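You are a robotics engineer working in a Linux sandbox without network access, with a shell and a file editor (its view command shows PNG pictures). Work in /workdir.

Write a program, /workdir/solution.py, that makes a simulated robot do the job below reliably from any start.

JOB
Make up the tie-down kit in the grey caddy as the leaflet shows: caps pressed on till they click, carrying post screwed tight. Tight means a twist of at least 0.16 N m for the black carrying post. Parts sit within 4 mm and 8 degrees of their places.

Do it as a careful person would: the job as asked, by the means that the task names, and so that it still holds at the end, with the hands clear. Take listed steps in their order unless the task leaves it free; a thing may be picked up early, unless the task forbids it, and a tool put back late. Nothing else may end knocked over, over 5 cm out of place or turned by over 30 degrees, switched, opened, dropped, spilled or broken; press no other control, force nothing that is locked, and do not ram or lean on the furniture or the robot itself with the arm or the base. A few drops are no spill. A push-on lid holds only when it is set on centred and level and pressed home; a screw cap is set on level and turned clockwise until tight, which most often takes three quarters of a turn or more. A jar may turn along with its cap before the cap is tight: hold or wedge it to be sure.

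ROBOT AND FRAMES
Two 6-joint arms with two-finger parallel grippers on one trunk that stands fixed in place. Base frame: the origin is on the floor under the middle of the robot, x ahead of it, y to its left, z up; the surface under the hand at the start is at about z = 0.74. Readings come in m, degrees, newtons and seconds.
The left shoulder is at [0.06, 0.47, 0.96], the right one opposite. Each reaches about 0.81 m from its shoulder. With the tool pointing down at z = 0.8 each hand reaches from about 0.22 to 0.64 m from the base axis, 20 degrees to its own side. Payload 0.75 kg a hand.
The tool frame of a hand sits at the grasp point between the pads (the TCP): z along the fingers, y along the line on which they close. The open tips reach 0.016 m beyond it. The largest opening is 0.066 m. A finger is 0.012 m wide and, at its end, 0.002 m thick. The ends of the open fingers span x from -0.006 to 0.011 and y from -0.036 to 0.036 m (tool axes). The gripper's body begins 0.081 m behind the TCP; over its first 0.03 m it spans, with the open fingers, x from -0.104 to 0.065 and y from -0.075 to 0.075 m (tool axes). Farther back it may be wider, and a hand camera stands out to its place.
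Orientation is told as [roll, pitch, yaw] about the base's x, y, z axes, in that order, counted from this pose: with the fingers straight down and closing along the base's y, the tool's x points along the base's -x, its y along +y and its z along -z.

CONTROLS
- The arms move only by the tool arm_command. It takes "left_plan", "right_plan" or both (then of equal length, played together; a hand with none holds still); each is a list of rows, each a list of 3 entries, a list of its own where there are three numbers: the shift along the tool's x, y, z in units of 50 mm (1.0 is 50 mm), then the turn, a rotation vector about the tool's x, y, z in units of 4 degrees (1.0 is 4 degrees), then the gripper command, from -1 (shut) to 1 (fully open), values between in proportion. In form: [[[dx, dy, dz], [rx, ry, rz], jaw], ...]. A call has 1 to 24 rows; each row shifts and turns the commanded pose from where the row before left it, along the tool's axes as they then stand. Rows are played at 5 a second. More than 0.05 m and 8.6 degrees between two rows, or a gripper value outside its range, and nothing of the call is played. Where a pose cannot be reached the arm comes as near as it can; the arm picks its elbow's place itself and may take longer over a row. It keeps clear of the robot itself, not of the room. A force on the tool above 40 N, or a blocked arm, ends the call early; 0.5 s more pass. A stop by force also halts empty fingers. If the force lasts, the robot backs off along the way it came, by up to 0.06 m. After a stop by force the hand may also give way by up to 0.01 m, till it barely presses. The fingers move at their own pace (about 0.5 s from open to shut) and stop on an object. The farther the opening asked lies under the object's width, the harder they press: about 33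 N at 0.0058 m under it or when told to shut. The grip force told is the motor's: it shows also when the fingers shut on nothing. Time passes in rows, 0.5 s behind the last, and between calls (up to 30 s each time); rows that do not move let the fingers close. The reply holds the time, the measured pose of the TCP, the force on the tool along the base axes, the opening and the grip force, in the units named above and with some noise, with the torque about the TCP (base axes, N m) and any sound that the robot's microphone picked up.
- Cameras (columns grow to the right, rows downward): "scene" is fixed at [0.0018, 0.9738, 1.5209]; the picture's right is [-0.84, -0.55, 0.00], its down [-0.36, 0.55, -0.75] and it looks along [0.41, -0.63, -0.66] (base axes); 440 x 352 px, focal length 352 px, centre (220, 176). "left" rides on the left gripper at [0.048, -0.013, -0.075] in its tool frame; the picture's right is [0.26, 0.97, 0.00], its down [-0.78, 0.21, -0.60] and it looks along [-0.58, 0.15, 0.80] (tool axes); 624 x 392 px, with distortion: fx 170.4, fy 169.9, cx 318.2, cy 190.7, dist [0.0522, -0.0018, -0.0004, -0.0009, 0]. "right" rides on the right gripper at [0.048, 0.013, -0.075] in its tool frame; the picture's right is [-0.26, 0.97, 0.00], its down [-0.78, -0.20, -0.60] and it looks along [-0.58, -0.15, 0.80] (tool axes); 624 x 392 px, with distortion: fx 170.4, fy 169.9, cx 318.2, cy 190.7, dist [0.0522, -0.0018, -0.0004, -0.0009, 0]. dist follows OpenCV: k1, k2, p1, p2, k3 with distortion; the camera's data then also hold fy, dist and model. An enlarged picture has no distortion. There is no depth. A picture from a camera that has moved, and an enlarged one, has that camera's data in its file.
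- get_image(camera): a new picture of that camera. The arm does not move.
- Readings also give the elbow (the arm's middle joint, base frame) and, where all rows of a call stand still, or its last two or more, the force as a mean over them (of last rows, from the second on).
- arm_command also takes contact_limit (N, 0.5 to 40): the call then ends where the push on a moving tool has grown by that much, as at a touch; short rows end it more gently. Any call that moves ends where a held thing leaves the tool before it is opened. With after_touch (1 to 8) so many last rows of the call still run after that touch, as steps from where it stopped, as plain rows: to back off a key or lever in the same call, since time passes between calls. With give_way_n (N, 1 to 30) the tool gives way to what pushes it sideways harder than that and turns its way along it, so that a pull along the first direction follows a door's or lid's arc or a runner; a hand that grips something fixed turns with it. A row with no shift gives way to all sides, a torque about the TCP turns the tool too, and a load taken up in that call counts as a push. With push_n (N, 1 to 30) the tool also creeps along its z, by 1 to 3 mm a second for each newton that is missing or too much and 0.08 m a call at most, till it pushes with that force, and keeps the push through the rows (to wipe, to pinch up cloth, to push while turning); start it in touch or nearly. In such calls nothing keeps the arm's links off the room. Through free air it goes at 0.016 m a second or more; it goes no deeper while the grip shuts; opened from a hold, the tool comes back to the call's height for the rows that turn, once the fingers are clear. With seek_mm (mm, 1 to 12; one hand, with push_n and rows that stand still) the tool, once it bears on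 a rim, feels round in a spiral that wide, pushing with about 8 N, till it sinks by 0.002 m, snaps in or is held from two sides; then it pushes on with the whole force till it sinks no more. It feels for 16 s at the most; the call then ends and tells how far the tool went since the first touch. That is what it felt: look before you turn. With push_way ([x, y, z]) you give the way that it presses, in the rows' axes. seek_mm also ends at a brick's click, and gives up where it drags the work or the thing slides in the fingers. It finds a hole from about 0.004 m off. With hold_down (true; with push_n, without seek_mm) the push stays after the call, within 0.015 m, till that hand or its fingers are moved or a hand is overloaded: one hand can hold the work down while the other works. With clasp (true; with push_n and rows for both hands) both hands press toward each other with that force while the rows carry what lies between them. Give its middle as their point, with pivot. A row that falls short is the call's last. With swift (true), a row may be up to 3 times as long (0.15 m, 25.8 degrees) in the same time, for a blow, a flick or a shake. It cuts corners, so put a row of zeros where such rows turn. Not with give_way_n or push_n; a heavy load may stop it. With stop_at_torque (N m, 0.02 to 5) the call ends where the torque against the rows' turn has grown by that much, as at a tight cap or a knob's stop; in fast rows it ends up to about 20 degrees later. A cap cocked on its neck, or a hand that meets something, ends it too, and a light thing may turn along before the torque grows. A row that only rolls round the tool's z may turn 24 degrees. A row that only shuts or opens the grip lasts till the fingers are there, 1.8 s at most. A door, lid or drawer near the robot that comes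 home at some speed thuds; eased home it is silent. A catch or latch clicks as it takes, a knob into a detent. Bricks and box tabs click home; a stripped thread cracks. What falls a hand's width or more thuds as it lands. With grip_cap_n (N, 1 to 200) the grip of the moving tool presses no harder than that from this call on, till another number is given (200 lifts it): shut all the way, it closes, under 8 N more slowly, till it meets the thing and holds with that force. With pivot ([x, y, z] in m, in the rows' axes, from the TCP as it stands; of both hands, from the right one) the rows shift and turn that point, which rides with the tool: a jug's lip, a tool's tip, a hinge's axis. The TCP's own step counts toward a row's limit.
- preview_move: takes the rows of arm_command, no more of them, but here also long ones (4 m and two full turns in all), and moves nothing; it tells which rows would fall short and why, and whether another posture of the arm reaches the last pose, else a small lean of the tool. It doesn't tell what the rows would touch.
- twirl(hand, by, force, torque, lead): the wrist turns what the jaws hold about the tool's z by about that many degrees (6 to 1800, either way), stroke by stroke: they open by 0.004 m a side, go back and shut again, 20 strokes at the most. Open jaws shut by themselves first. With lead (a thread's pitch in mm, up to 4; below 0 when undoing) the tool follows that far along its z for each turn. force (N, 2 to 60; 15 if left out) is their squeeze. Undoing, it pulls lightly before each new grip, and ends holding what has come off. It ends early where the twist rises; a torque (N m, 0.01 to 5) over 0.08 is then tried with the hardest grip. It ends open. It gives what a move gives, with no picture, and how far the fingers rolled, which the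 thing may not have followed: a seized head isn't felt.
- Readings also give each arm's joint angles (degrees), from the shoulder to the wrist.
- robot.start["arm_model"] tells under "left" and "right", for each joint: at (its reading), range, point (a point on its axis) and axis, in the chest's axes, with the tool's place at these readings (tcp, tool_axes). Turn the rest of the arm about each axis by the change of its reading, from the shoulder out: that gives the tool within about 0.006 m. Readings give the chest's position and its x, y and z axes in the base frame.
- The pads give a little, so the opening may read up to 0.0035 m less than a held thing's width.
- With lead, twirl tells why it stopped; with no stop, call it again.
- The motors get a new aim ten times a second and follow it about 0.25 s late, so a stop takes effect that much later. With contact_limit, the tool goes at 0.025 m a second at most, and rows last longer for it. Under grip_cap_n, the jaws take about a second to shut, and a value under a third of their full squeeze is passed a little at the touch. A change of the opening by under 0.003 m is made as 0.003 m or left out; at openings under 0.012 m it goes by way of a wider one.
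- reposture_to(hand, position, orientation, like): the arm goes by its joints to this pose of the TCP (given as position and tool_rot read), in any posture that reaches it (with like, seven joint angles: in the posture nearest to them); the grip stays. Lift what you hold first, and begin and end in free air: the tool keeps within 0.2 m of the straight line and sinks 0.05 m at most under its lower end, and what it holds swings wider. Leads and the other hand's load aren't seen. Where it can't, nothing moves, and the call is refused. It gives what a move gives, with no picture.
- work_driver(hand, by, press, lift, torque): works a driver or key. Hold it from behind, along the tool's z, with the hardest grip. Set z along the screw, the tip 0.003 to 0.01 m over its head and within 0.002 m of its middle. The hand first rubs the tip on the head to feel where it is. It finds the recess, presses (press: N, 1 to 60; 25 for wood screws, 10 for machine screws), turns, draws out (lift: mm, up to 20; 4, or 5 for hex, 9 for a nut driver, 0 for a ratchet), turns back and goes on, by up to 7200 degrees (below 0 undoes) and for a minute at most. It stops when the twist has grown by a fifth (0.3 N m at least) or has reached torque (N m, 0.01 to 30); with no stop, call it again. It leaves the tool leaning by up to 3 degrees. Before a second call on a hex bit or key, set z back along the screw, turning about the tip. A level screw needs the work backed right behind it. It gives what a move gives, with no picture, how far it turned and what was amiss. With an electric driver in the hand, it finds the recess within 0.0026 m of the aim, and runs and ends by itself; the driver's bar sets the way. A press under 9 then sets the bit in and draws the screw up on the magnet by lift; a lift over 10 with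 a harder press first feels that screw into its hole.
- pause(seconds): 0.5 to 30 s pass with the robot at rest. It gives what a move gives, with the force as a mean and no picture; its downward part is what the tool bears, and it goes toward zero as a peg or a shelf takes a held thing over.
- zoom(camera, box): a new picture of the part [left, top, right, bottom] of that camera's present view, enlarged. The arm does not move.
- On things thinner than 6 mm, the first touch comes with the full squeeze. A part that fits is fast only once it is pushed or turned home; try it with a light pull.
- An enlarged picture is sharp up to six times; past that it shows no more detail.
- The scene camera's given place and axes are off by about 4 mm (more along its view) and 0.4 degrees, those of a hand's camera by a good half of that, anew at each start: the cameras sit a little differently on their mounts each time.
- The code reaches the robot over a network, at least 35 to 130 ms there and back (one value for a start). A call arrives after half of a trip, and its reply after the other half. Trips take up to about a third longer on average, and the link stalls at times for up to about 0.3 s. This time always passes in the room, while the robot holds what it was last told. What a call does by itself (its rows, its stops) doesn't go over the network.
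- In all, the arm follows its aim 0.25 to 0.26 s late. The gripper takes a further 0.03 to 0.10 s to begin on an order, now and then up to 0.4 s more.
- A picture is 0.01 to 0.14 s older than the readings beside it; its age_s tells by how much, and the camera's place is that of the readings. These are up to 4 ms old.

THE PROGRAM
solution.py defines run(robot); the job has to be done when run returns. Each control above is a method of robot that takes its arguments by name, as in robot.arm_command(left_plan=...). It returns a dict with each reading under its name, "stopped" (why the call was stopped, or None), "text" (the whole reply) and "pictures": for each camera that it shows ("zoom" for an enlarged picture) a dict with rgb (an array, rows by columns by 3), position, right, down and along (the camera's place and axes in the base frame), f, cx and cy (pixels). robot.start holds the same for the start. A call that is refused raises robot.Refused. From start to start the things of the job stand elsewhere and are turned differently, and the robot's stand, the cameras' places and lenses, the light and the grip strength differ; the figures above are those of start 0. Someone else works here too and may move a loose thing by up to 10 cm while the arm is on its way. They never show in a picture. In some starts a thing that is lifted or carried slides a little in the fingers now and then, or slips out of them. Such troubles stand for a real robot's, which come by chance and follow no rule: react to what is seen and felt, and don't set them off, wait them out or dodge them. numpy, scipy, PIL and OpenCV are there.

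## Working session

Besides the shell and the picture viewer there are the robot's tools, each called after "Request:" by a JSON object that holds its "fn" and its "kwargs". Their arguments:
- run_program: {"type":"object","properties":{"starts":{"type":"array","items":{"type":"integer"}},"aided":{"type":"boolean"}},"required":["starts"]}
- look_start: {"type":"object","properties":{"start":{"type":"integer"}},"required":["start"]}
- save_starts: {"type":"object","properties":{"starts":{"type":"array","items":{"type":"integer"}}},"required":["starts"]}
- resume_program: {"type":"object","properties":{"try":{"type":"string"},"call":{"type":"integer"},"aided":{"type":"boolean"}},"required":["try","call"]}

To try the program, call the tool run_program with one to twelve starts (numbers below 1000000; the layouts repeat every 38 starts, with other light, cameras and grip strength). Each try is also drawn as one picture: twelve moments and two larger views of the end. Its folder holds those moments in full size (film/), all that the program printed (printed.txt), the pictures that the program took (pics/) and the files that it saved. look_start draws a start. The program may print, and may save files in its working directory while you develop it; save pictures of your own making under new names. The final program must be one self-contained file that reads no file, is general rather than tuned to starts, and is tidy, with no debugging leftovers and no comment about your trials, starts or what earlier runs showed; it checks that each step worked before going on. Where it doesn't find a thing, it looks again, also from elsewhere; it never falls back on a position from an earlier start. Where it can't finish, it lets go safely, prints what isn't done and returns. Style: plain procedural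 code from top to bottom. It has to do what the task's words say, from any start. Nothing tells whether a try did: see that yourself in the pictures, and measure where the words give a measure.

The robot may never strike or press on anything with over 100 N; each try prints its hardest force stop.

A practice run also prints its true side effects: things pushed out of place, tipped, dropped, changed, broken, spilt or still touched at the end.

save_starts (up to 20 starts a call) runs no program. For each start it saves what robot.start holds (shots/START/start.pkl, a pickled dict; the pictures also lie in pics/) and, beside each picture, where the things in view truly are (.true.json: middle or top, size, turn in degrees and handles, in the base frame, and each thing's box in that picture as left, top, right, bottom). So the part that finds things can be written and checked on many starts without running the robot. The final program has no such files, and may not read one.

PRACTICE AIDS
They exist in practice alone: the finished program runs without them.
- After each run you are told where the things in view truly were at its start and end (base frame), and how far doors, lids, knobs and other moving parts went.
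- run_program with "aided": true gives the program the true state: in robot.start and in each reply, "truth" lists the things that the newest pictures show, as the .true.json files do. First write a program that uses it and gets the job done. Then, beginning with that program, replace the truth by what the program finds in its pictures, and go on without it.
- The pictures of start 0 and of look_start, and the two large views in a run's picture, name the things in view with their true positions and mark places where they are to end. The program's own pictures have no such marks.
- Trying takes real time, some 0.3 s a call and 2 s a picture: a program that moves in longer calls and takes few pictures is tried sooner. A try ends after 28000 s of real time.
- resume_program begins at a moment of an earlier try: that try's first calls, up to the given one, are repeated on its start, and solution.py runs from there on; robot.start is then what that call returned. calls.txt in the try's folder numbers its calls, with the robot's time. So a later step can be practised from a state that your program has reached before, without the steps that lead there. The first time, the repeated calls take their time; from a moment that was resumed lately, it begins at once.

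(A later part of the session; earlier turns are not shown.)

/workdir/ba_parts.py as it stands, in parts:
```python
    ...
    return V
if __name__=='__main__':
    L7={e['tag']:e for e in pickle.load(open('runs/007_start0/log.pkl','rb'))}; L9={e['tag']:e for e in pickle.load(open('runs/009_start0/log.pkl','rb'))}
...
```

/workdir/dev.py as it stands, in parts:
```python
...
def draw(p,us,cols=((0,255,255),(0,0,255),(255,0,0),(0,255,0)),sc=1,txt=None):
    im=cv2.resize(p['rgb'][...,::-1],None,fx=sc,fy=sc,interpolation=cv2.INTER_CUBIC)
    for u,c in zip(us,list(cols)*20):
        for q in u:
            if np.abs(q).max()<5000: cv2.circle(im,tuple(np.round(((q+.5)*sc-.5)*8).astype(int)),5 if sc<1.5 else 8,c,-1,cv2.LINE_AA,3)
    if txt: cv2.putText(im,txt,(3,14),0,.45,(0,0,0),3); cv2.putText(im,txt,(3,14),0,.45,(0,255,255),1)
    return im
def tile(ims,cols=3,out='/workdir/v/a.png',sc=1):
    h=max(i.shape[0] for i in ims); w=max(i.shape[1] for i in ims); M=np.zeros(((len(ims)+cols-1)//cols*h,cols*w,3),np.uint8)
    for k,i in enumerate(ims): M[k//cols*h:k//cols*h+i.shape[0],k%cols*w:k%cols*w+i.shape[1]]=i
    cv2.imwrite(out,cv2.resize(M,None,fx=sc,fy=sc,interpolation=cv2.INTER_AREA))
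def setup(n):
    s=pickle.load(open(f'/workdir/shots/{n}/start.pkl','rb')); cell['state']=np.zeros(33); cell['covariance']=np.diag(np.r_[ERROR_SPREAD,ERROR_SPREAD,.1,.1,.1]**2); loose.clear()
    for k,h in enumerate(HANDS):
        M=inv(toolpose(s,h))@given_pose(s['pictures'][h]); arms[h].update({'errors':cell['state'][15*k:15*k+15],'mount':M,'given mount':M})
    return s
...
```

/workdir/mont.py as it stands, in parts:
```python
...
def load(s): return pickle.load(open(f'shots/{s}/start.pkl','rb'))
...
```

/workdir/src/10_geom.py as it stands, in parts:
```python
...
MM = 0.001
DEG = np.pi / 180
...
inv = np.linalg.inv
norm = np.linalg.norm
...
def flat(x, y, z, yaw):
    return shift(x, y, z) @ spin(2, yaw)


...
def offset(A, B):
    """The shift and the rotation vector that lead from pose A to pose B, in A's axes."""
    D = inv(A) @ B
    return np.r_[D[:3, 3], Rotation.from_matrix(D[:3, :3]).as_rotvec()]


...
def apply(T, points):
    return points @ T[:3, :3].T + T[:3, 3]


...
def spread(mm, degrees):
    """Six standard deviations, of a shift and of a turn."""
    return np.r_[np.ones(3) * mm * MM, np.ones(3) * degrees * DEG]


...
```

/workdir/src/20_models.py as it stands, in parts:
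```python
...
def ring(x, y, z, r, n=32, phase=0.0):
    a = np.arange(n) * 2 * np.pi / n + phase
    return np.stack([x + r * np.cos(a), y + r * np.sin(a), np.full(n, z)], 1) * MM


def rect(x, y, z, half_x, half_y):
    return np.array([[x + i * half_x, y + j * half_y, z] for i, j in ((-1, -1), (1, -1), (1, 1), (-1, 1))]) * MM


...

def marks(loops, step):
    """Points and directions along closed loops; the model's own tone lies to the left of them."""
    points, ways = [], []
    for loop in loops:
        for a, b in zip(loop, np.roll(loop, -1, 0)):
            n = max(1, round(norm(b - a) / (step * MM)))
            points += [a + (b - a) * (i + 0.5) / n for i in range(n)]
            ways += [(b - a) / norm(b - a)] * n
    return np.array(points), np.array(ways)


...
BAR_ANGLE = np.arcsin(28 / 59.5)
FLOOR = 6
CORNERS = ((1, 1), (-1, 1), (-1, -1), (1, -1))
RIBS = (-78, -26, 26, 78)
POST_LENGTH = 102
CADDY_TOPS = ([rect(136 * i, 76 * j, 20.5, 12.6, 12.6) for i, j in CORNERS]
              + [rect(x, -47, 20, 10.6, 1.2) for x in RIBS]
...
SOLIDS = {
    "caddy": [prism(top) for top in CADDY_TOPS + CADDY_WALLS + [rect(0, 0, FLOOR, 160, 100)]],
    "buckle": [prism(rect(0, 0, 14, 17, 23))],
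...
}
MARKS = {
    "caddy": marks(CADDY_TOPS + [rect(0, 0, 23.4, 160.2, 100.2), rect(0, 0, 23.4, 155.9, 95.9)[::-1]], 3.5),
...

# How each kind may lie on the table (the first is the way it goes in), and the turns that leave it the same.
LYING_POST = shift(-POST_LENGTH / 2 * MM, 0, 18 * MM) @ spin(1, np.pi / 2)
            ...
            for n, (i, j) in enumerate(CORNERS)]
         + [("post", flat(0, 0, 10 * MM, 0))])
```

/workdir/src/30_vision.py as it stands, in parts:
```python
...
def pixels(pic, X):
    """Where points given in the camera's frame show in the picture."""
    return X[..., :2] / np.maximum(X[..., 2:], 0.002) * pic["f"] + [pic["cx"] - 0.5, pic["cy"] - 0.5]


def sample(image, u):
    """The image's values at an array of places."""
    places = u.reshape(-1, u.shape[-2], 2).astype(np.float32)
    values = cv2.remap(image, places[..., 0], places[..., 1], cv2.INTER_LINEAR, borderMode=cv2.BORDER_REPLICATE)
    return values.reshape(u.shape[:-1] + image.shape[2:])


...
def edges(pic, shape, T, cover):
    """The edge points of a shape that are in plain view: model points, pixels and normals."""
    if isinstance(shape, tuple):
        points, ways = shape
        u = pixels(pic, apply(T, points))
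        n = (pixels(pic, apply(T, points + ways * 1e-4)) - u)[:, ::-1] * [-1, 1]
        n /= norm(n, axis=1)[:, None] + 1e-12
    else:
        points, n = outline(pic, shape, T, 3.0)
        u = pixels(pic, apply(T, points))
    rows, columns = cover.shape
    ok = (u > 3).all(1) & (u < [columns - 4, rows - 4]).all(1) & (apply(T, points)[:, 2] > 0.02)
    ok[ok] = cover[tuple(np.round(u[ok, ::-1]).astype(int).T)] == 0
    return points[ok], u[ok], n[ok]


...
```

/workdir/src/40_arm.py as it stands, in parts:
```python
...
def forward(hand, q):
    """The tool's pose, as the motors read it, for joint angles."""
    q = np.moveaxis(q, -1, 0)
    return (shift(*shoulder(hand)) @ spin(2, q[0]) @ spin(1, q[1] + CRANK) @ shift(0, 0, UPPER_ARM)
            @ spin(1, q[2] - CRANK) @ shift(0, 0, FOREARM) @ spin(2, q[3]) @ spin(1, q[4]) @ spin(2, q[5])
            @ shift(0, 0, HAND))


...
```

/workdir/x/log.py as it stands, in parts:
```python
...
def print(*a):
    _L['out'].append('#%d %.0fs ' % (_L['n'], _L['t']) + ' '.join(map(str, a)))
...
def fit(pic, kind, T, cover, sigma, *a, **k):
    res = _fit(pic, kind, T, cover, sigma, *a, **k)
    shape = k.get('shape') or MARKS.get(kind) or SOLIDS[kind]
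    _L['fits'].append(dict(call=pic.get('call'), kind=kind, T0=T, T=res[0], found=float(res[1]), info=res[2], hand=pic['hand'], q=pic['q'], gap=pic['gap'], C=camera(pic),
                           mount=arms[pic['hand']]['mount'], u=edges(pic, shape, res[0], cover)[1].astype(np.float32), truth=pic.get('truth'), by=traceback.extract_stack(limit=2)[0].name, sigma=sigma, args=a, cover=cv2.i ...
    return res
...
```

View /workdir/start0/pics/000_scene.png

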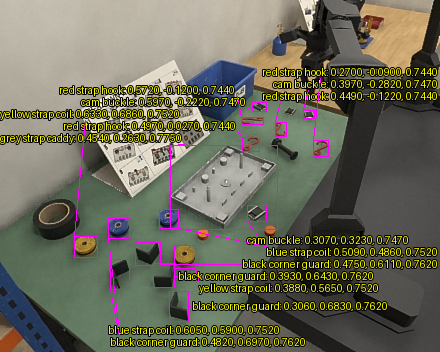

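```bash
cd /workdir && cat > vl.py <<'E'
# vl.py run calls...   : overlay of the fits of these calls
import sys
exec(open('/workdir/dev.py').read())
import json
def loadL(run):
    return pickle.load(open(f'/workdir/runs/{run}/L.pkl','rb'))
def picof(run,L,call):
    fs=sorted(glob.glob(f'/workdir/runs/{run}/pics/*_zoom.png'))
    zc=[i+1 for i,c in enumerate(L['calls']) if c[0]=='zoom']
    f=fs[zc.index(call)]
    p=dict(L['calls'][call-1][2]['pictures']['zoom']); p['rgb']=cv2.imread(f)[...,::-1].copy(); p['smooth']=cv2.GaussianBlur(p['rgb'].astype(np.float32),(0,0),.7)
    return p
if __name__=='__main__':
    run=sys.argv[1]; L=loadL(run); ims=[]
    raw='raw' in sys.argv; args=[a for a in sys.argv[2:] if a!='raw']
    calls=[]
    zc=[i+1 for i,c in enumerate(L['calls']) if c[0]=='zoom']
    for a in args:
        if '-' in a: lo,hi=map(int,a.split('-')); calls+=[c for c in zc if lo<=c<=hi]
        else: calls.append(int(a))
    for c in calls:
        fs=[f for f in L['fits'] if f['call']==c]
        ims.append(draw(picof(run,L,c),[] if raw else [f['u'] for f in fs],txt=f'#{c} '+' '.join('%s %.2f'%(f['kind'],f['found']) for f in fs)))
    tile(ims,2 if len(ims)<=6 else 3,sc=1 if len(ims)<=6 else .8)
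E
python3 vl.py 011_start14 291-321; ls runs/011_start14/pics/*.png | wc -l
```

```text
65
```

View /workdir/v/a.png

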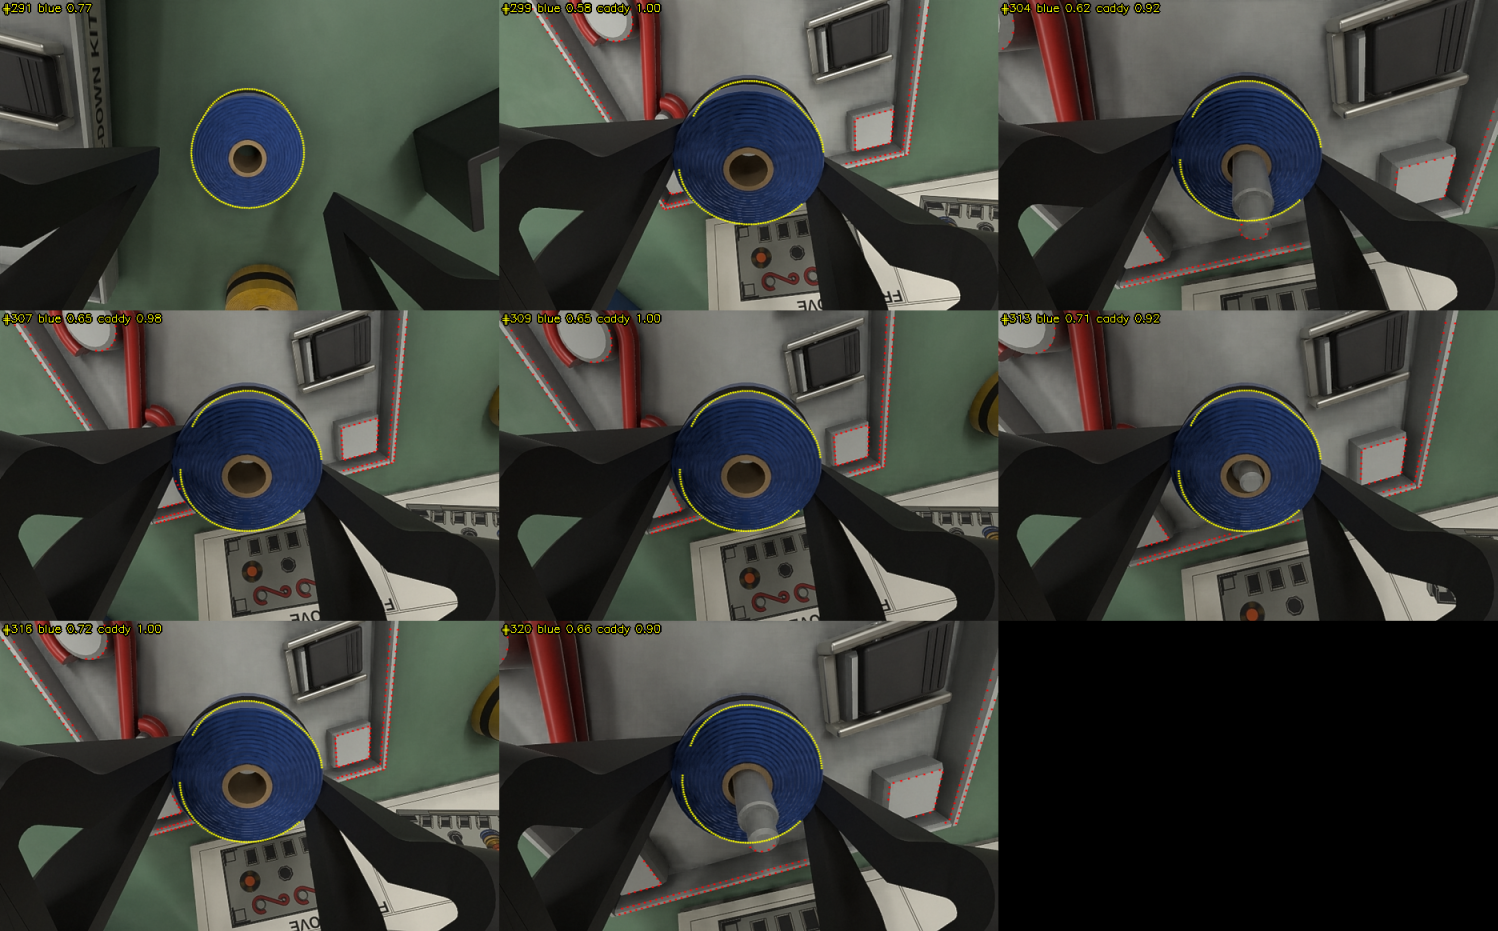

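```bash
cd /workdir && cat > /tmp/c1.py <<'E'
exec(open('/workdir/vl.py').read().split("if __name__")[0])
ims=[]
for run in ('011_start0','011_start14'):
    L=loadL(run)
    for f in L['fits']:
        if f['kind'] in('blue','yellow') and f['call'] in (206,214,218,223,240,248,254,259,268,291,299,304):
            p=picof(run,L,f['call']); cover=cv2.imdecode(f['cover'],0)
            out=[]
            for rc in (8.5,9,9.5,10,10.5):
                sh=marks([ring(0,0,25,26.8,64),ring(0,0,25,rc,32)[::-1]],1.5)
                T,found,info=fit(p,f['kind'],f['T0'],cover,np.r_[f['sigma'][:3],3*DEG,3*DEG,3*DEG],(14,10,6,4,2.5,2),shape=sh)
                out.append('%.2f'%found)
                if rc==9.5: u=edges(p,sh,T,cover)[1]; d=offset(f['T0'],T)/spread(1,1)
            print(run,f['call'],f['kind'],out,d)
            c=u.mean(0).astype(int); im=draw(p,[u]); x0=np.clip(c[0]-150,0,324); y0=np.clip(c[1]-150,0,88); ims.append(im[y0:y0+300,x0:x0+300])
tile(ims,5)
E
python3 /tmp/c1.py
```

```text
011_start0 206 blue ['0.96', '0.98', '0.97', '0.88', '0.79'] [ 0.18 -0.08 -1.85 -0.38  0.39 -0.38]
011_start0 214 blue ['0.99', '0.96', '0.86', '0.83', '0.80'] [ 0.51 -0.06 -1.   -0.53 -0.66 -0.01]
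011_start0 218 blue ['0.72', '0.77', '0.67', '0.63', '0.61'] [-1.62 -0.33  0.6  -1.8   4.64 -0.23]
011_start0 223 blue ['1.00', '0.99', '1.00', '0.90', '0.81'] [ 1.01 -0.22 -2.51 -0.31  0.2  -0.22]
011_start0 240 yellow ['0.91', '0.97', '0.96', '0.83', '0.85'] [-0.48 -0.92 -1.04 -2.17  0.95 -0.15]
011_start0 248 yellow ['0.93', '0.96', '0.88', '0.85', '0.74'] [-0.06  0.35 -1.14 -0.33  1.09  0.26]
011_start0 254 yellow ['0.90', '0.93', '0.91', '0.85', '0.78'] [ 0.24  0.41 -1.08 -0.63  0.41 -0.4 ]
011_start0 259 yellow ['0.93', '0.92', '0.90', '0.86', '0.74'] [-0.34 -0.37 -0.26 -0.21  0.42  0.13]
011_start0 268 yellow ['0.68', '0.71', '0.75', '0.64', '0.61'] [ 0.22  0.04 -1.14  0.02 -0.56 -0.05]
011_start14 291 blue ['0.99', '1.00', '1.00', '0.89', '0.84'] [ 0.35 -0.18 -3.78  0.31  0.23 -0.3 ]
011_start14 299 blue ['0.99', '0.97', '0.90', '0.87', '0.83'] [-0.49  0.14  0.9   0.23  0.22  0.04]
011_start14 304 blue ['0.82', '0.84', '0.81', '0.77', '0.67'] [-2.6  -0.72  1.95  2.56  2.87  0.08]
```

View /workdir/v/a.png

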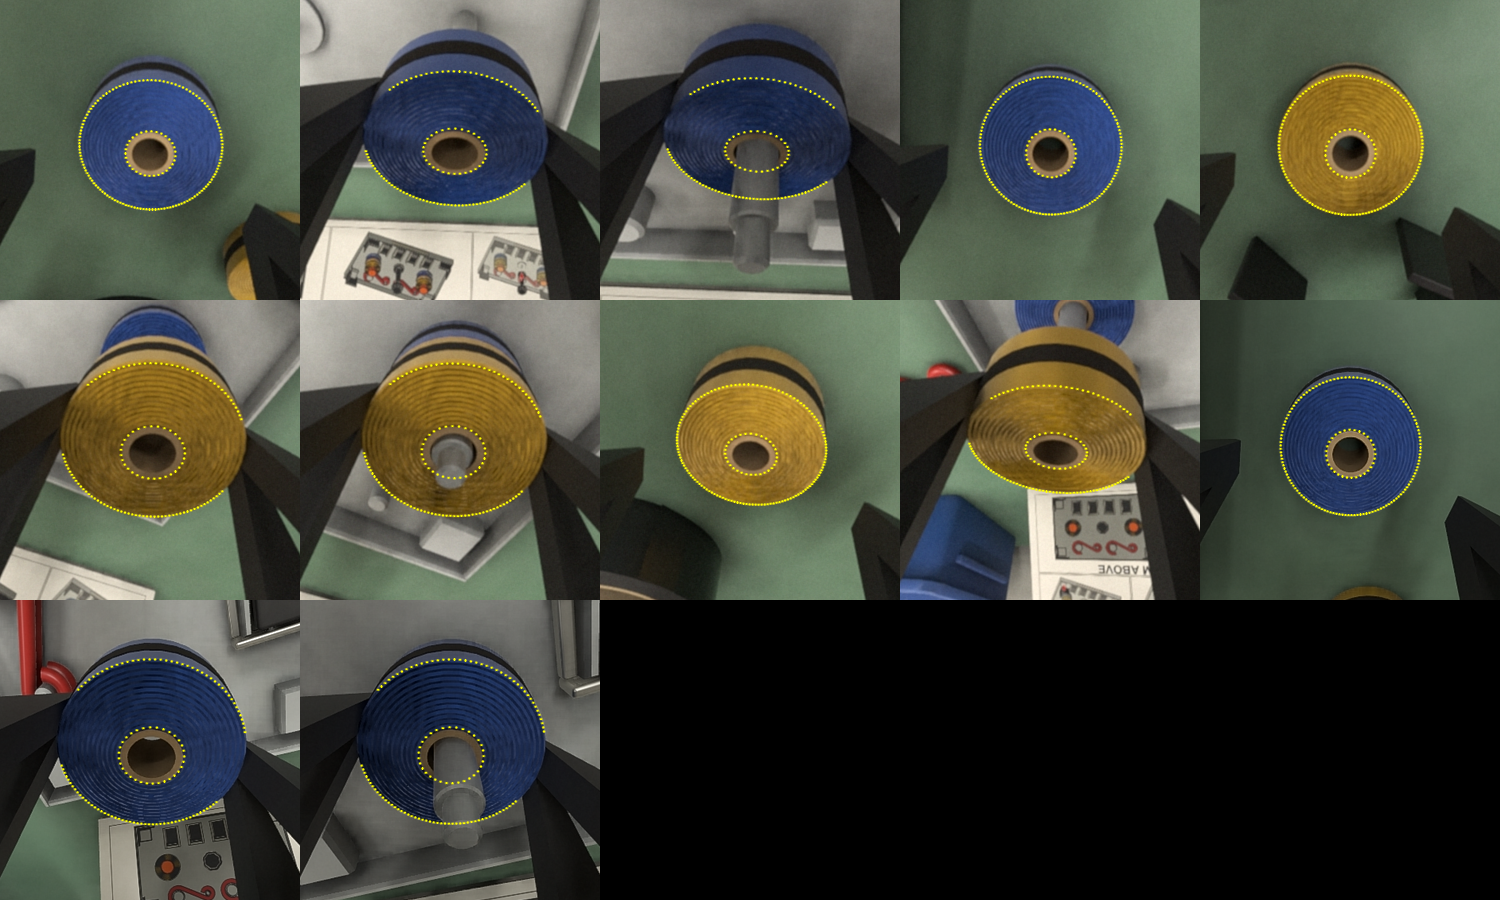

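```bash
cd /workdir && cat > /tmp/c2.py <<'E'
exec(open('/workdir/vl.py').read().split("if __name__")[0])
L=loadL('011_start0')
for c in (268,269,270,271):
    n,k,r=L['calls'][c-1]
    print(c,n,len(k.get('left_plan',[])),r.get('left_position'),r.get('left_force'),r.get('left_finger_gap'))
    if n=='arm_command': print('    dz',np.array([row[0] for row in k['left_plan']]).sum(0)*50, np.array([row[0][2] for row in k['left_plan']])*50)
print(L['calls'][270][2]['text'])
# forces after moves, by direction
for run in ('011_start0','011_start14'):
    L=loadL(run)
    for g in L['lag']:
        if g['by'] in('insert','take','set_down') and g['call']>200 and run.endswith('14') and g['call']<260:
            h=g['h']; print(g['call'],g['by'],h,'move',(forward(h,g['goal'])-forward(h,g['q0']))[:3,3]/MM,'miss',(forward(h,g['q'])-forward(h,g['goal']))[:3,3]/MM,'lag',(forward(h,g['q'])-forward(h,g['aim']))[:3,3]/MM,'F',g['F'])
E
python3 /tmp/c2.py
```

```text
268 zoom 0 None None None
269 arm_command 3 [0.4495, 0.1681, 0.8345] [0.7, 0.0, 1.7] 0.0514
    dz [3.73 0.5  9.84] [4.51 4.11 1.22]
270 arm_command 3 [0.4509, 0.1675, 0.8224] [0.1, -0.6, 2.0] 0.0514
    dz [ 3.43  0.11 11.08] [5.01 4.77 1.3 ]
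271 arm_command 6 [0.4525, 0.1661, 0.8181] [-2.1, 0.7, 3.9] 0.0513
    dz [ 9.83 -0.19 26.35] [3.67 6.55 6.55 5.5  3.21 0.86]
t: 570.4
left_position: [0.4525, 0.1661, 0.8181]
left_tool_rot: [-0.2, -20.8, -29.0]
left_force: [-2.1, 0.7, 3.9]
left_ft_torque: [0.04, 0.12, -0.02]
left_finger_gap: 0.0513
left_gripper_force: 33.4
left_joint angles: [39.1, 28.4, 0.0, 101.2, -6.7, 30.1, 15.3]
left_elbow: [0.2109, 0.3471, 1.196]
right_position: [0.3133, -0.4446, 1.0432]
right_tool_rot: [0.1, -4.8, 4.8]
right_force: [1.2, -0.3, 0.2]
right_ft_torque: [-0.02, -0.03, 0.02]
right_finger_gap: 0.066
right_gripper_force: 0.1
right_joint angles: [5.7, -22.8, 0.0, 116.1, 0.0, 82.0, 0.8]
right_elbow: [-0.0011, -0.476, 1.26]
left joints allow a turn about the tool's z of: [190.0, -160.0]
chest position: [-0.0001, -0.0001, 0.9599]
chest axes: [[1.0, 0.0, 0.0002], [0.0, 1.0, 0.0], [-0.0002, 0.0, 1.0]]
stops so far: 1, the hardest at 42 N
stopped in row 6 (left hand): the force on the tool passed its limit at 42 N (the readings are from after the stop); the commanded pose is now the measured one
201 insert left move [ 85.87 113.85  19.03] miss [-0.37 -0.95  0.37] lag [-1.54 -1.51 -2.83] F [0.5, -1.8, 1.3]
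202 insert left move [0. 0. 0.] miss [-0.1  0.1 -0.4] lag [-1.64 -1.41 -3.23] F [0.8, -1.0, 1.6]
204 insert left move [-0.12  1.27 -9.82] miss [ 0.39 -1.13 -0.  ] lag [-3.72  2.1  -6.43] F [-6.8, 4.3, 0.6]
205 insert left move [-0.39  1.13  0.  ] miss [ 1.09 -0.83 -0.1 ] lag [ -6.74   1.2  -24.34] F [7.2, -3.0, -1.8]
206 insert left move [-1.09  0.83  0.1 ] miss [-0.71  0.37 -1.5 ] lag [ -7.74   2.01 -25.75] F [8.4, -4.2, -2.4]
207 insert left move [  0.78  -0.31 -10.5 ] miss [-0.38 -0.09  0.6 ] lag [-2.02 -0.97 -2.79] F [1.0, -1.1, 1.4]
208 insert left move [  0.44   0.16 -12.61] miss [-0.34  0.04  1.51] lag [-5.02  0.57 -3.86] F [-6.6, 2.7, 4.8]
213 take left move [ -65.57 -211.3     9.54] miss [-1.03  0.   -0.74] lag [-1.07  2.43 -3.52] F [2.0, -1.6, 1.5]
214 take left move [0. 0. 0.] miss [-0.2  0.3 -0.5] lag [-1.27  2.73 -4.02] F [0.2, 0.0, 2.1]
216 take left move [  0.6   -7.12 -33.22] miss [ 0.78  1.07 -0.21] lag [-3.62  5.84 -8.02] F [-6.9, 7.2, 0.9]
217 take left move [ -0.7   -1.08 -12.25] miss [ 0.8  -0.62 -0.55] lag [-2.85  5.17 -8.56] F [-3.3, 3.8, 1.6]
218 take left move [-0.8   0.62  0.55] miss [-2.3   2.08 -1.45] lag [ -7.03   5.83 -29.21] F [9.3, -9.3, -1.4]
219 take left move [0. 0. 0.] miss [-0.   0.3 -0. ] lag [ -7.03   6.13 -29.21] F [5.7, -7.2, -0.6]
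220 take left move [ 2.13 -2.36 26.47] miss [-1.63  1.26 -6.27] lag [ -7.93   8.31 -38.7 ] F [1.8, -0.4, -4.1]
222 insert left move [-42.34 217.61  18.24] miss [ 1.94 -1.01  2.26] lag [-1.13 -0.47 -0.75] F [1.0, -0.5, 1.6]
223 insert left move [0. 0. 0.] miss [-0.3  0.3 -0.8] lag [-1.43 -0.17 -1.55] F [0.8, -1.2, 1.5]
225 insert left move [ -1.41   0.7  -12.04] miss [ 1.14 -0.32  0.8 ] lag [ 0.08  1.03 -0.87] F [1.4, -1.0, 2.1]
226 insert left move [-1.14  0.32 -0.8 ] miss [ 1.54 -0.12  2.8 ] lag [ -6.12   5.49 -21.19] F [3.0, -1.3, -3.5]
227 insert left move [-1.54  0.12 -2.8 ] miss [ 0.24  0.28 -0.  ] lag [-1.41  2.5  -2.67] F [-1.2, 0.6, 0.9]
228 insert left move [ -0.15  -0.21 -12.01] miss [-0.75  0.01 -0.19] lag [-2.91  2.97 -2.66] F [-2.8, 0.8, 1.9]
229 insert left move [  0.84   0.05 -11.82] miss [-0.54 -0.15  1.52] lag [-4.4   1.38 -1.15] F [-5.3, 2.7, 7.0]
233 take left move [ 121.28 -133.04    5.49] miss [-0.78 -0.06 -2.79] lag [-1.39  2.45 -4.84] F [-0.9, 0.3, 1.6]
234 take left move [0. 0. 0.] miss [-0.1  0.1 -0.5] lag [-1.49  2.55 -5.34] F [-0.8, 0.1, 1.8]
236 take left move [  7.86  -6.96 -30.74] miss [-3.91  2.06 -4.67] lag [-6.16  5.62 -9.97] F [-6.1, 4.3, 1.6]
237 take left move [ 3.91 -2.06  4.67] miss [ 0.89  0.76 -1.57] lag [-5.31  2.68 -9.83] F [-7.4, 4.6, 1.2]
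238 take left move [ -0.79  -0.69 -10.7 ] miss [-0.21 -0.11  0.8 ] lag [-1.4   1.98 -4.07] F [1.2, -0.5, 1.7]
239 take left move [0. 0. 0.] miss [-0.3 -0.1 -0.9] lag [-1.7   1.88 -4.97] F [-2.2, 2.8, 6.1]
240 take left move [ 0.3   0.07 25.11] miss [ 0.2  -0.97 -3.61] lag [-10.36   5.5  -39.7 ] F [0.2, -0.7, -3.7]
241 insert left move [-60.73 141.74  17.01] miss [-1.77  0.06  0.39] lag [-3.44  0.81 -2.8 ] F [-1.1, 0.2, 0.8]
242 insert left move [0. 0. 0.] miss [-0.1  0.1 -0.5] lag [-3.54  0.91 -3.3 ] F [-0.8, 0.4, 1.2]
244 insert left move [  3.06   0.27 -10.3 ] miss [-0.99  0.33  0.29] lag [-3.78  2.45 -3.09] F [-1.3, 0.4, 1.8]
245 insert left move [ 0.99 -0.33 -0.29] miss [-1.79  0.53 -3.01] lag [-5.53  3.37 -6.28] F [-3.9, 2.8, 0.5]
246 insert left move [ 1.79 -0.53  3.01] miss [ 1.31 -1.07  5.79] lag [-10.27   6.78 -25.91] F [1.1, 0.6, -3.1]
247 insert left move [ -1.18   1.21 -17.76] miss [ 0.38 -0.41  0.96] lag [-4.89  2.25 -4.25] F [-3.3, 1.8, 1.2]
248 insert left move [-0.34  0.46 -4.95] miss [ 0.74 -1.16  1.25] lag [-4.02  1.47 -3.21] F [-5.1, 4.3, 3.0]
254 take right move [ 270.06  293.37 -234.04] miss [-2.06 -1.57 -8.26] lag [-0.78 -2.01 -3.28] F [1.7, 0.9, 3.2]
255 take right move [0. 0. 0.] miss [-0.7 -0.1 -2.5] lag [-1.48 -2.11 -5.78] F [-1.1, -0.3, 2.3]
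257 take right move [  7.35   7.42 -23.68] miss [-1.71 -1.53 -5.07] lag [-4.58 -4.4  -8.67] F [-7.8, -3.5, 0.9]
258 take right move [1.71 1.53 5.07] miss [ 0.29 -0.43 -2.37] lag [ -8.42  -6.58 -28.53] F [-3.3, -1.0, -2.3]
259 take right move [-0.29  0.42 -9.99] miss [ 0.09 -0.62  0.39] lag [-0.54 -2.63 -2.18] F [2.3, 0.6, 3.1]
```

```bash
cd /workdir && python3 - <<'E'
import re
p='src/20_models.py'; s=open(p).read()
s=s.replace('''def marks(loops, step):
    """Points and directions along closed loops; the model's own tone lies to the left of them."""
    points, ways = [], []
    for loop in loops:
        for a, b in zip(loop, np.roll(loop, -1, 0)):
            n = max(1, round(norm(b - a) / (step * MM)))
            points += [a + (b - a) * (i + 0.5) / n for i in range(n)]
            ways += [(b - a) / norm(b - a)] * n
    return np.array(points), np.array(ways)
''','''def marks(step, on_top, round_side=()):
    """Points along closed loops, their directions and the way they face; the model's own tone lies to their left."""
    found = []
    for n, loop in enumerate([*on_top, *round_side]):
        for a, b in zip(loop, np.roll(loop, -1, 0)):
            count = max(1, round(norm(b - a) / (step * MM)))
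            facing = [0, 0, 1] if n < len(on_top) else (a + b) * [1, 1, 0] / norm((a + b)[:2])
            found += [(a + (b - a) * (i + 0.5) / count, (b - a) / norm(b - a), facing) for i in range(count)]
    return tuple(np.array(found).transpose(1, 0, 2))
''')
s=s.replace("FLOOR = 6","FLOOR = 8")
a=s.index("CADDY_TOPS = "); b=s.index("COIL = ")
s=s[:a]+'''RIM = 25.4
CADDY_TOPS = ([rect(136 * i, 76 * j, 22.5, 12.6, 12.6) for i, j in CORNERS]
              + [rect(x, -47, 22, 10.6, 1.2) for x in RIBS]
              + [ring(x, 0, 69.2, 3.7, 12) for x in (-95, 95)]
              + [ring(x - 33.9, 62, 28, 4.6, 12) for x in (-54, 54)]
              + [ring(x + 25.5, 62, 27.4, 12.4, 24) for x in (-54, 54)]
              + [ring(0, 0, 12, 17.8), ring(0, 0, 24.4, 3, 8)])
SPINDLES = [ring(x, 0, 59, 5.7, 12) for x in (-95, 95)]
CADDY_WALLS = [rect(158 * i, 0, RIM, 2, 100) for i in (-1, 1)] + [rect(0, 98 * j, RIM, 160, 2) for j in (-1, 1)]
'''+s[b:]
s=s.replace("CADDY_TOPS + CADDY_WALLS + [rect","CADDY_TOPS + SPINDLES + CADDY_WALLS + [rect")
a=s.index("MARKS = {"); b=s.index("# How each kind")
s=s[:a]+'''COIL_MARKS = marks(1.5, [ring(0, 0, 25, 26.8, 64), ring(0, 0, 25, 9.1)[::-1]],
                   [ring(0, 0, 16.5, 27.3, 64)[::-1], ring(0, 0, 8.5, 27.3, 64)])
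MARKS = {
    "caddy": marks(3.5, CADDY_TOPS + [rect(0, 0, RIM, 160.2, 100.2), rect(0, 0, RIM, 155.9, 95.9)[::-1]]),
    "buckle": marks(1.5, [rect(x, 0, 13.7, 1.7, 22.8) for x in (-15.1, 15.1)] + [rect(0, 20.4, 6.5, 12, 2.1)]),
    "blue": COIL_MARKS,
    "yellow": COIL_MARKS,
}

'''+s[b:]
s=s.replace('flat(0, 0, 10 * MM, 0)','flat(0, 0, 12 * MM, 0)')
open(p,'w').write(s)
p='src/30_vision.py'; s=open(p).read()
s=s.replace('''        points, ways = shape
''','''        sight = inv(T)[:3, 3] - shape[0]
        points, ways, _ = (array[(sight * shape[2]).sum(1) > 0.2 * norm(sight, axis=1)] for array in shape)
''')
open(p,'w').write(s)
E
cat > /tmp/c1.py <<'E'
exec(open('/workdir/vl.py').read().split("if __name__")[0])
ims=[]
for run in ('011_start0',):
    L=loadL(run)
    for f in L['fits']:
        if f['kind'] in('blue','yellow') and f['call'] in (206,214,218,248,259,268):
            p=picof(run,L,f['call']); cover=cv2.imdecode(f['cover'],0)
            T,found,info=fit(p,f['kind'],f['T0'],cover,np.r_[f['sigma'][:3],2*DEG,2*DEG,2*DEG],(14,10,6,4,2.5,2))
            u=edges(p,COIL_MARKS,T,cover)[1]; d=offset(f['T0'],T)/spread(1,1)
            # profile down the near side
            c=inv(T)[:3,3]; a=np.arctan2(c[1],c[0]); zs=np.arange(27,-3,-.25)
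            P=np.array([[(27.2*np.cos(a+b),27.2*np.sin(a+b),z) for z in zs] for b in np.linspace(-.3,.3,9)])*MM
            v=sample(p['smooth'],pixels(p,apply(T,P))).mean(0).sum(1); dv=np.gradient(v)
            print(run,f['call'],f['kind'],'%.2f'%found,d,'band',zs[12:-30][dv[12:-30].argmin()],zs[50:-20][dv[50:-20].argmax()])
            c=u.mean(0).astype(int); im=draw(p,[u]); x0=np.clip(c[0]-150,0,324); y0=np.clip(c[1]-150,0,88); ims.append(cv2.resize(im[y0:y0+300,x0:x0+300],None,fx=1.4,fy=1.4))
tile(ims,3)
E
python3 /tmp/c1.py
```

```text
011_start0 206 blue 0.73 [-0.18 -0.24 -1.03 -0.26  0.28 -0.18] band 17.5 10.0
011_start0 214 blue 0.61 [ 0.07 -0.2  -0.57 -0.59 -0.27  0.07] band 17.25 9.75
011_start0 218 blue 0.70 [-2.76 -0.96  0.73  0.8  -0.57  0.05] band 24.0 7.5
011_start0 248 yellow 0.69 [-0.24  0.04 -0.58 -0.34  1.    0.04] band 16.25 9.0
011_start0 259 yellow 0.63 [-0.48 -0.43 -0.02 -0.15  0.31 -0.  ] band 17.5 10.5
011_start0 268 yellow 0.48 [-0.03 -0.11 -0.9   0.14 -0.67 -0.  ] band 17.0 9.75
```

View /workdir/v/a.png

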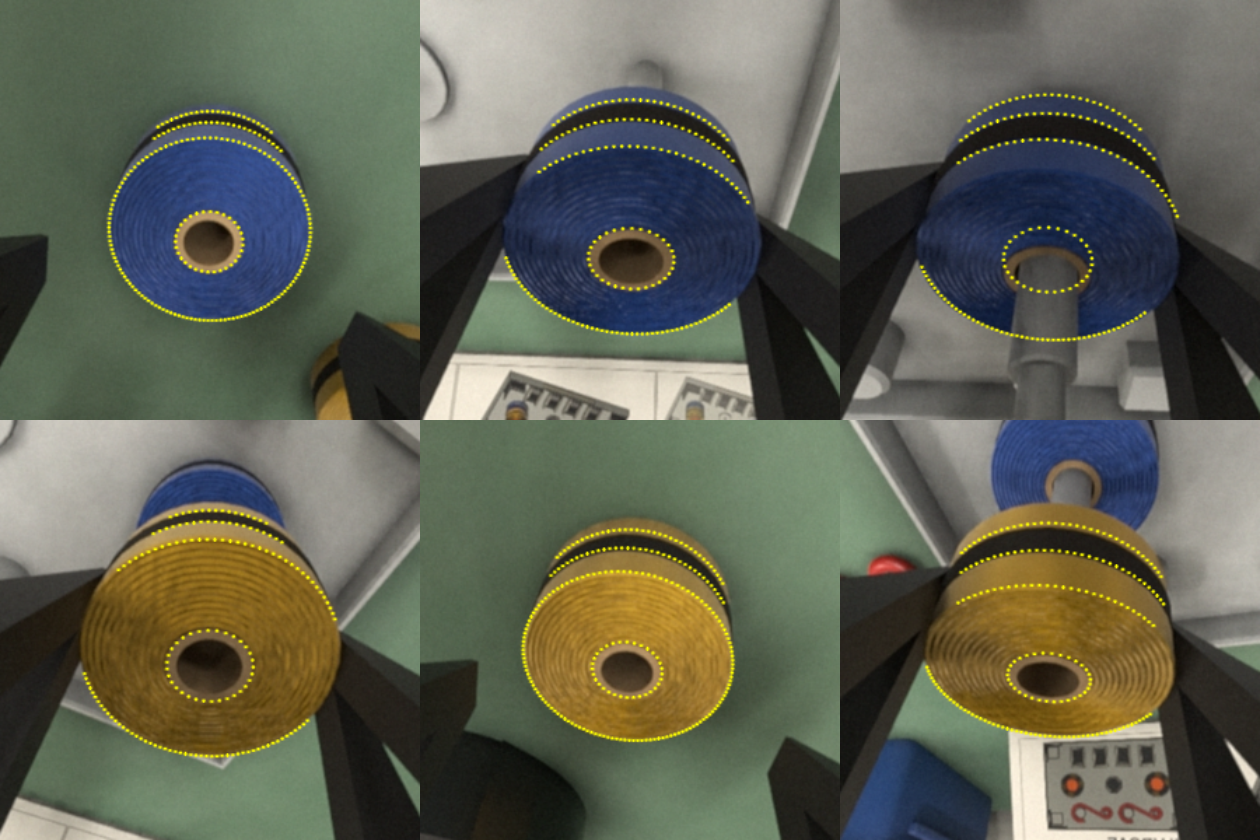

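```bash
cd /workdir && sed -i 's/ring(0, 0, 16.5, 27.3, 64)\[::-1\], ring(0, 0, 8.5, 27.3, 64)/ring(0, 0, 17.2, 27.2, 64)[::-1], ring(0, 0, 9.8, 27.2, 64)/' src/20_models.py && cat > cl.py <<'E'
# cl.py run from to : the calls
import sys,pickle,numpy as np
np.set_printoptions(precision=1,suppress=True,linewidth=200)
L=pickle.load(open(f'/workdir/runs/{sys.argv[1]}/L.pkl','rb'))
for c in range(int(sys.argv[2]),min(int(sys.argv[3]),len(L['calls']))+1):
    n,k,r=L['calls'][c-1]
    if n=='zoom': print(c,'zoom',k['camera']); continue
    h=k.get('hand') or ('left' if 'left_plan' in k else 'right')
    print(c,'%.0fs'%r['t'],n[:7],h[0],len(k.get(h+'_plan',[])),{a:np.round(b,2) for a,b in k.items() if not a.endswith('plan') and a not in('hand','like','position','orientation')} or '',np.array(r[h+'_position'])*1000,'F',r[h+'_force'],'Tz',r[h+'_ft_torque'][2],'gap %.1f'%(r[h+'_finger_gap']*1000),r[h+'_gripper_force'],(r['stopped'] or '')[:70])
E
python3 cl.py 011_start14 112 122;python3 cl.py 011_start0 210 219; python3 vl.py 011_start14 103 112 150 156-165
```

```text
112 zoom left
113 183s arm_com l 3  [244.2 -78.6 780.5] F [0.7, -0.6, 1.2] Tz -0.02 gap 46.9 0.0 
114 184s arm_com l 2  [244.4 -76.6 778.2] F [2.3, -7.2, -0.7] Tz 0.02 gap 46.9 0.0 
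115 185s arm_com l 4  [244.4 -74.3 761. ] F [-0.9, 0.4, 5.8] Tz 0.01 gap 46.8 0.1 
116 186s arm_com l 2  [244.4 -74.3 761. ] F [-0.5, 0.5, 7.9] Tz -0.09 gap 46.8 0.1 
117 188s arm_com l 3  [244.3 -74.6 760.9] F [-0.5, -0.8, 6.1] Tz -0.05 gap 33.0 33.2 
118 189s arm_com l 4  [244.  -71.1 774.7] F [-0.8, 0.5, -3.1] Tz 0.03 gap 33.0 32.7 
119 191s arm_com l 24  [250.1 -67.1 819.5] F [-4.0, 10.0, -0.7] Tz 0.02 gap 0.0 23.4 stopped in row 4 (left hand): the held thing left the tool; the comman
120 192s arm_com l 2  [249.3 -67.5 819.7] F [-2.2, 4.8, -1.0] Tz 0.03 gap 14.0 0.1 
121 193s arm_com l 4  [250.  -69.8 880.9] F [-0.1, 1.4, -2.9] Tz -0.03 gap 14.0 0.0 
122 194s repostu l 0  [249.8 -69.7 876.8] F [-1.9, 3.2, -0.1] Tz -0.01 gap 14.0 0.1 
210 477s arm_com l 3  [604.7 587.  762.6] F [-0.3, 1.2, 1.7] Tz -0.01 gap 51.3 33.1 
211 478s arm_com l 4  [600.4 589.2 776.8] F [1.0, -0.7, -4.1] Tz 0.02 gap 51.3 33.1 
212 483s arm_com l 19  [453.8 357.1 845. ] F [1.5, -0.2, 1.8] Tz 0.02 gap 51.3 33.0 
213 484s arm_com l 1  [453.7 357.1 844.7] F [1.2, 0.2, 2.3] Tz 0.0 gap 51.3 33.4 
214 zoom left
215 485s arm_com l 3  [454.1 358.1 835.8] F [0.7, 0.6, 2.1] Tz 0.04 gap 51.3 33.3 
216 486s arm_com l 4  [455.  357.4 822.5] F [0.3, 0.6, 2.6] Tz 0.01 gap 51.3 32.6 
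217 489s arm_com l 10  [456.1 356.3 770.7] F [0.8, -0.1, 3.2] Tz 0.05 gap 51.2 32.1 
218 zoom left
219 491s arm_com l 3  [456.4 356.5 770.8] F [1.8, -1.3, 0.5] Tz 0.01 gap 59.2 0.0 Traceback (most recent call last):
  File "/workdir/vl.py", line 23, in <module>
    ims.append(draw(picof(run,L,c),[] if raw else [f['u'] for f in fs],txt=f'#{c} '+' '.join('%s %.2f'%(f['kind'],f['found']) for f in fs)))
                    ~~~~~^^^^^^^^^
  File "/workdir/vl.py", line 10, in picof
    f=fs[zc.index(call)]
         ~~~~~~~~^^^^^^
ValueError: 103 is not in list
```

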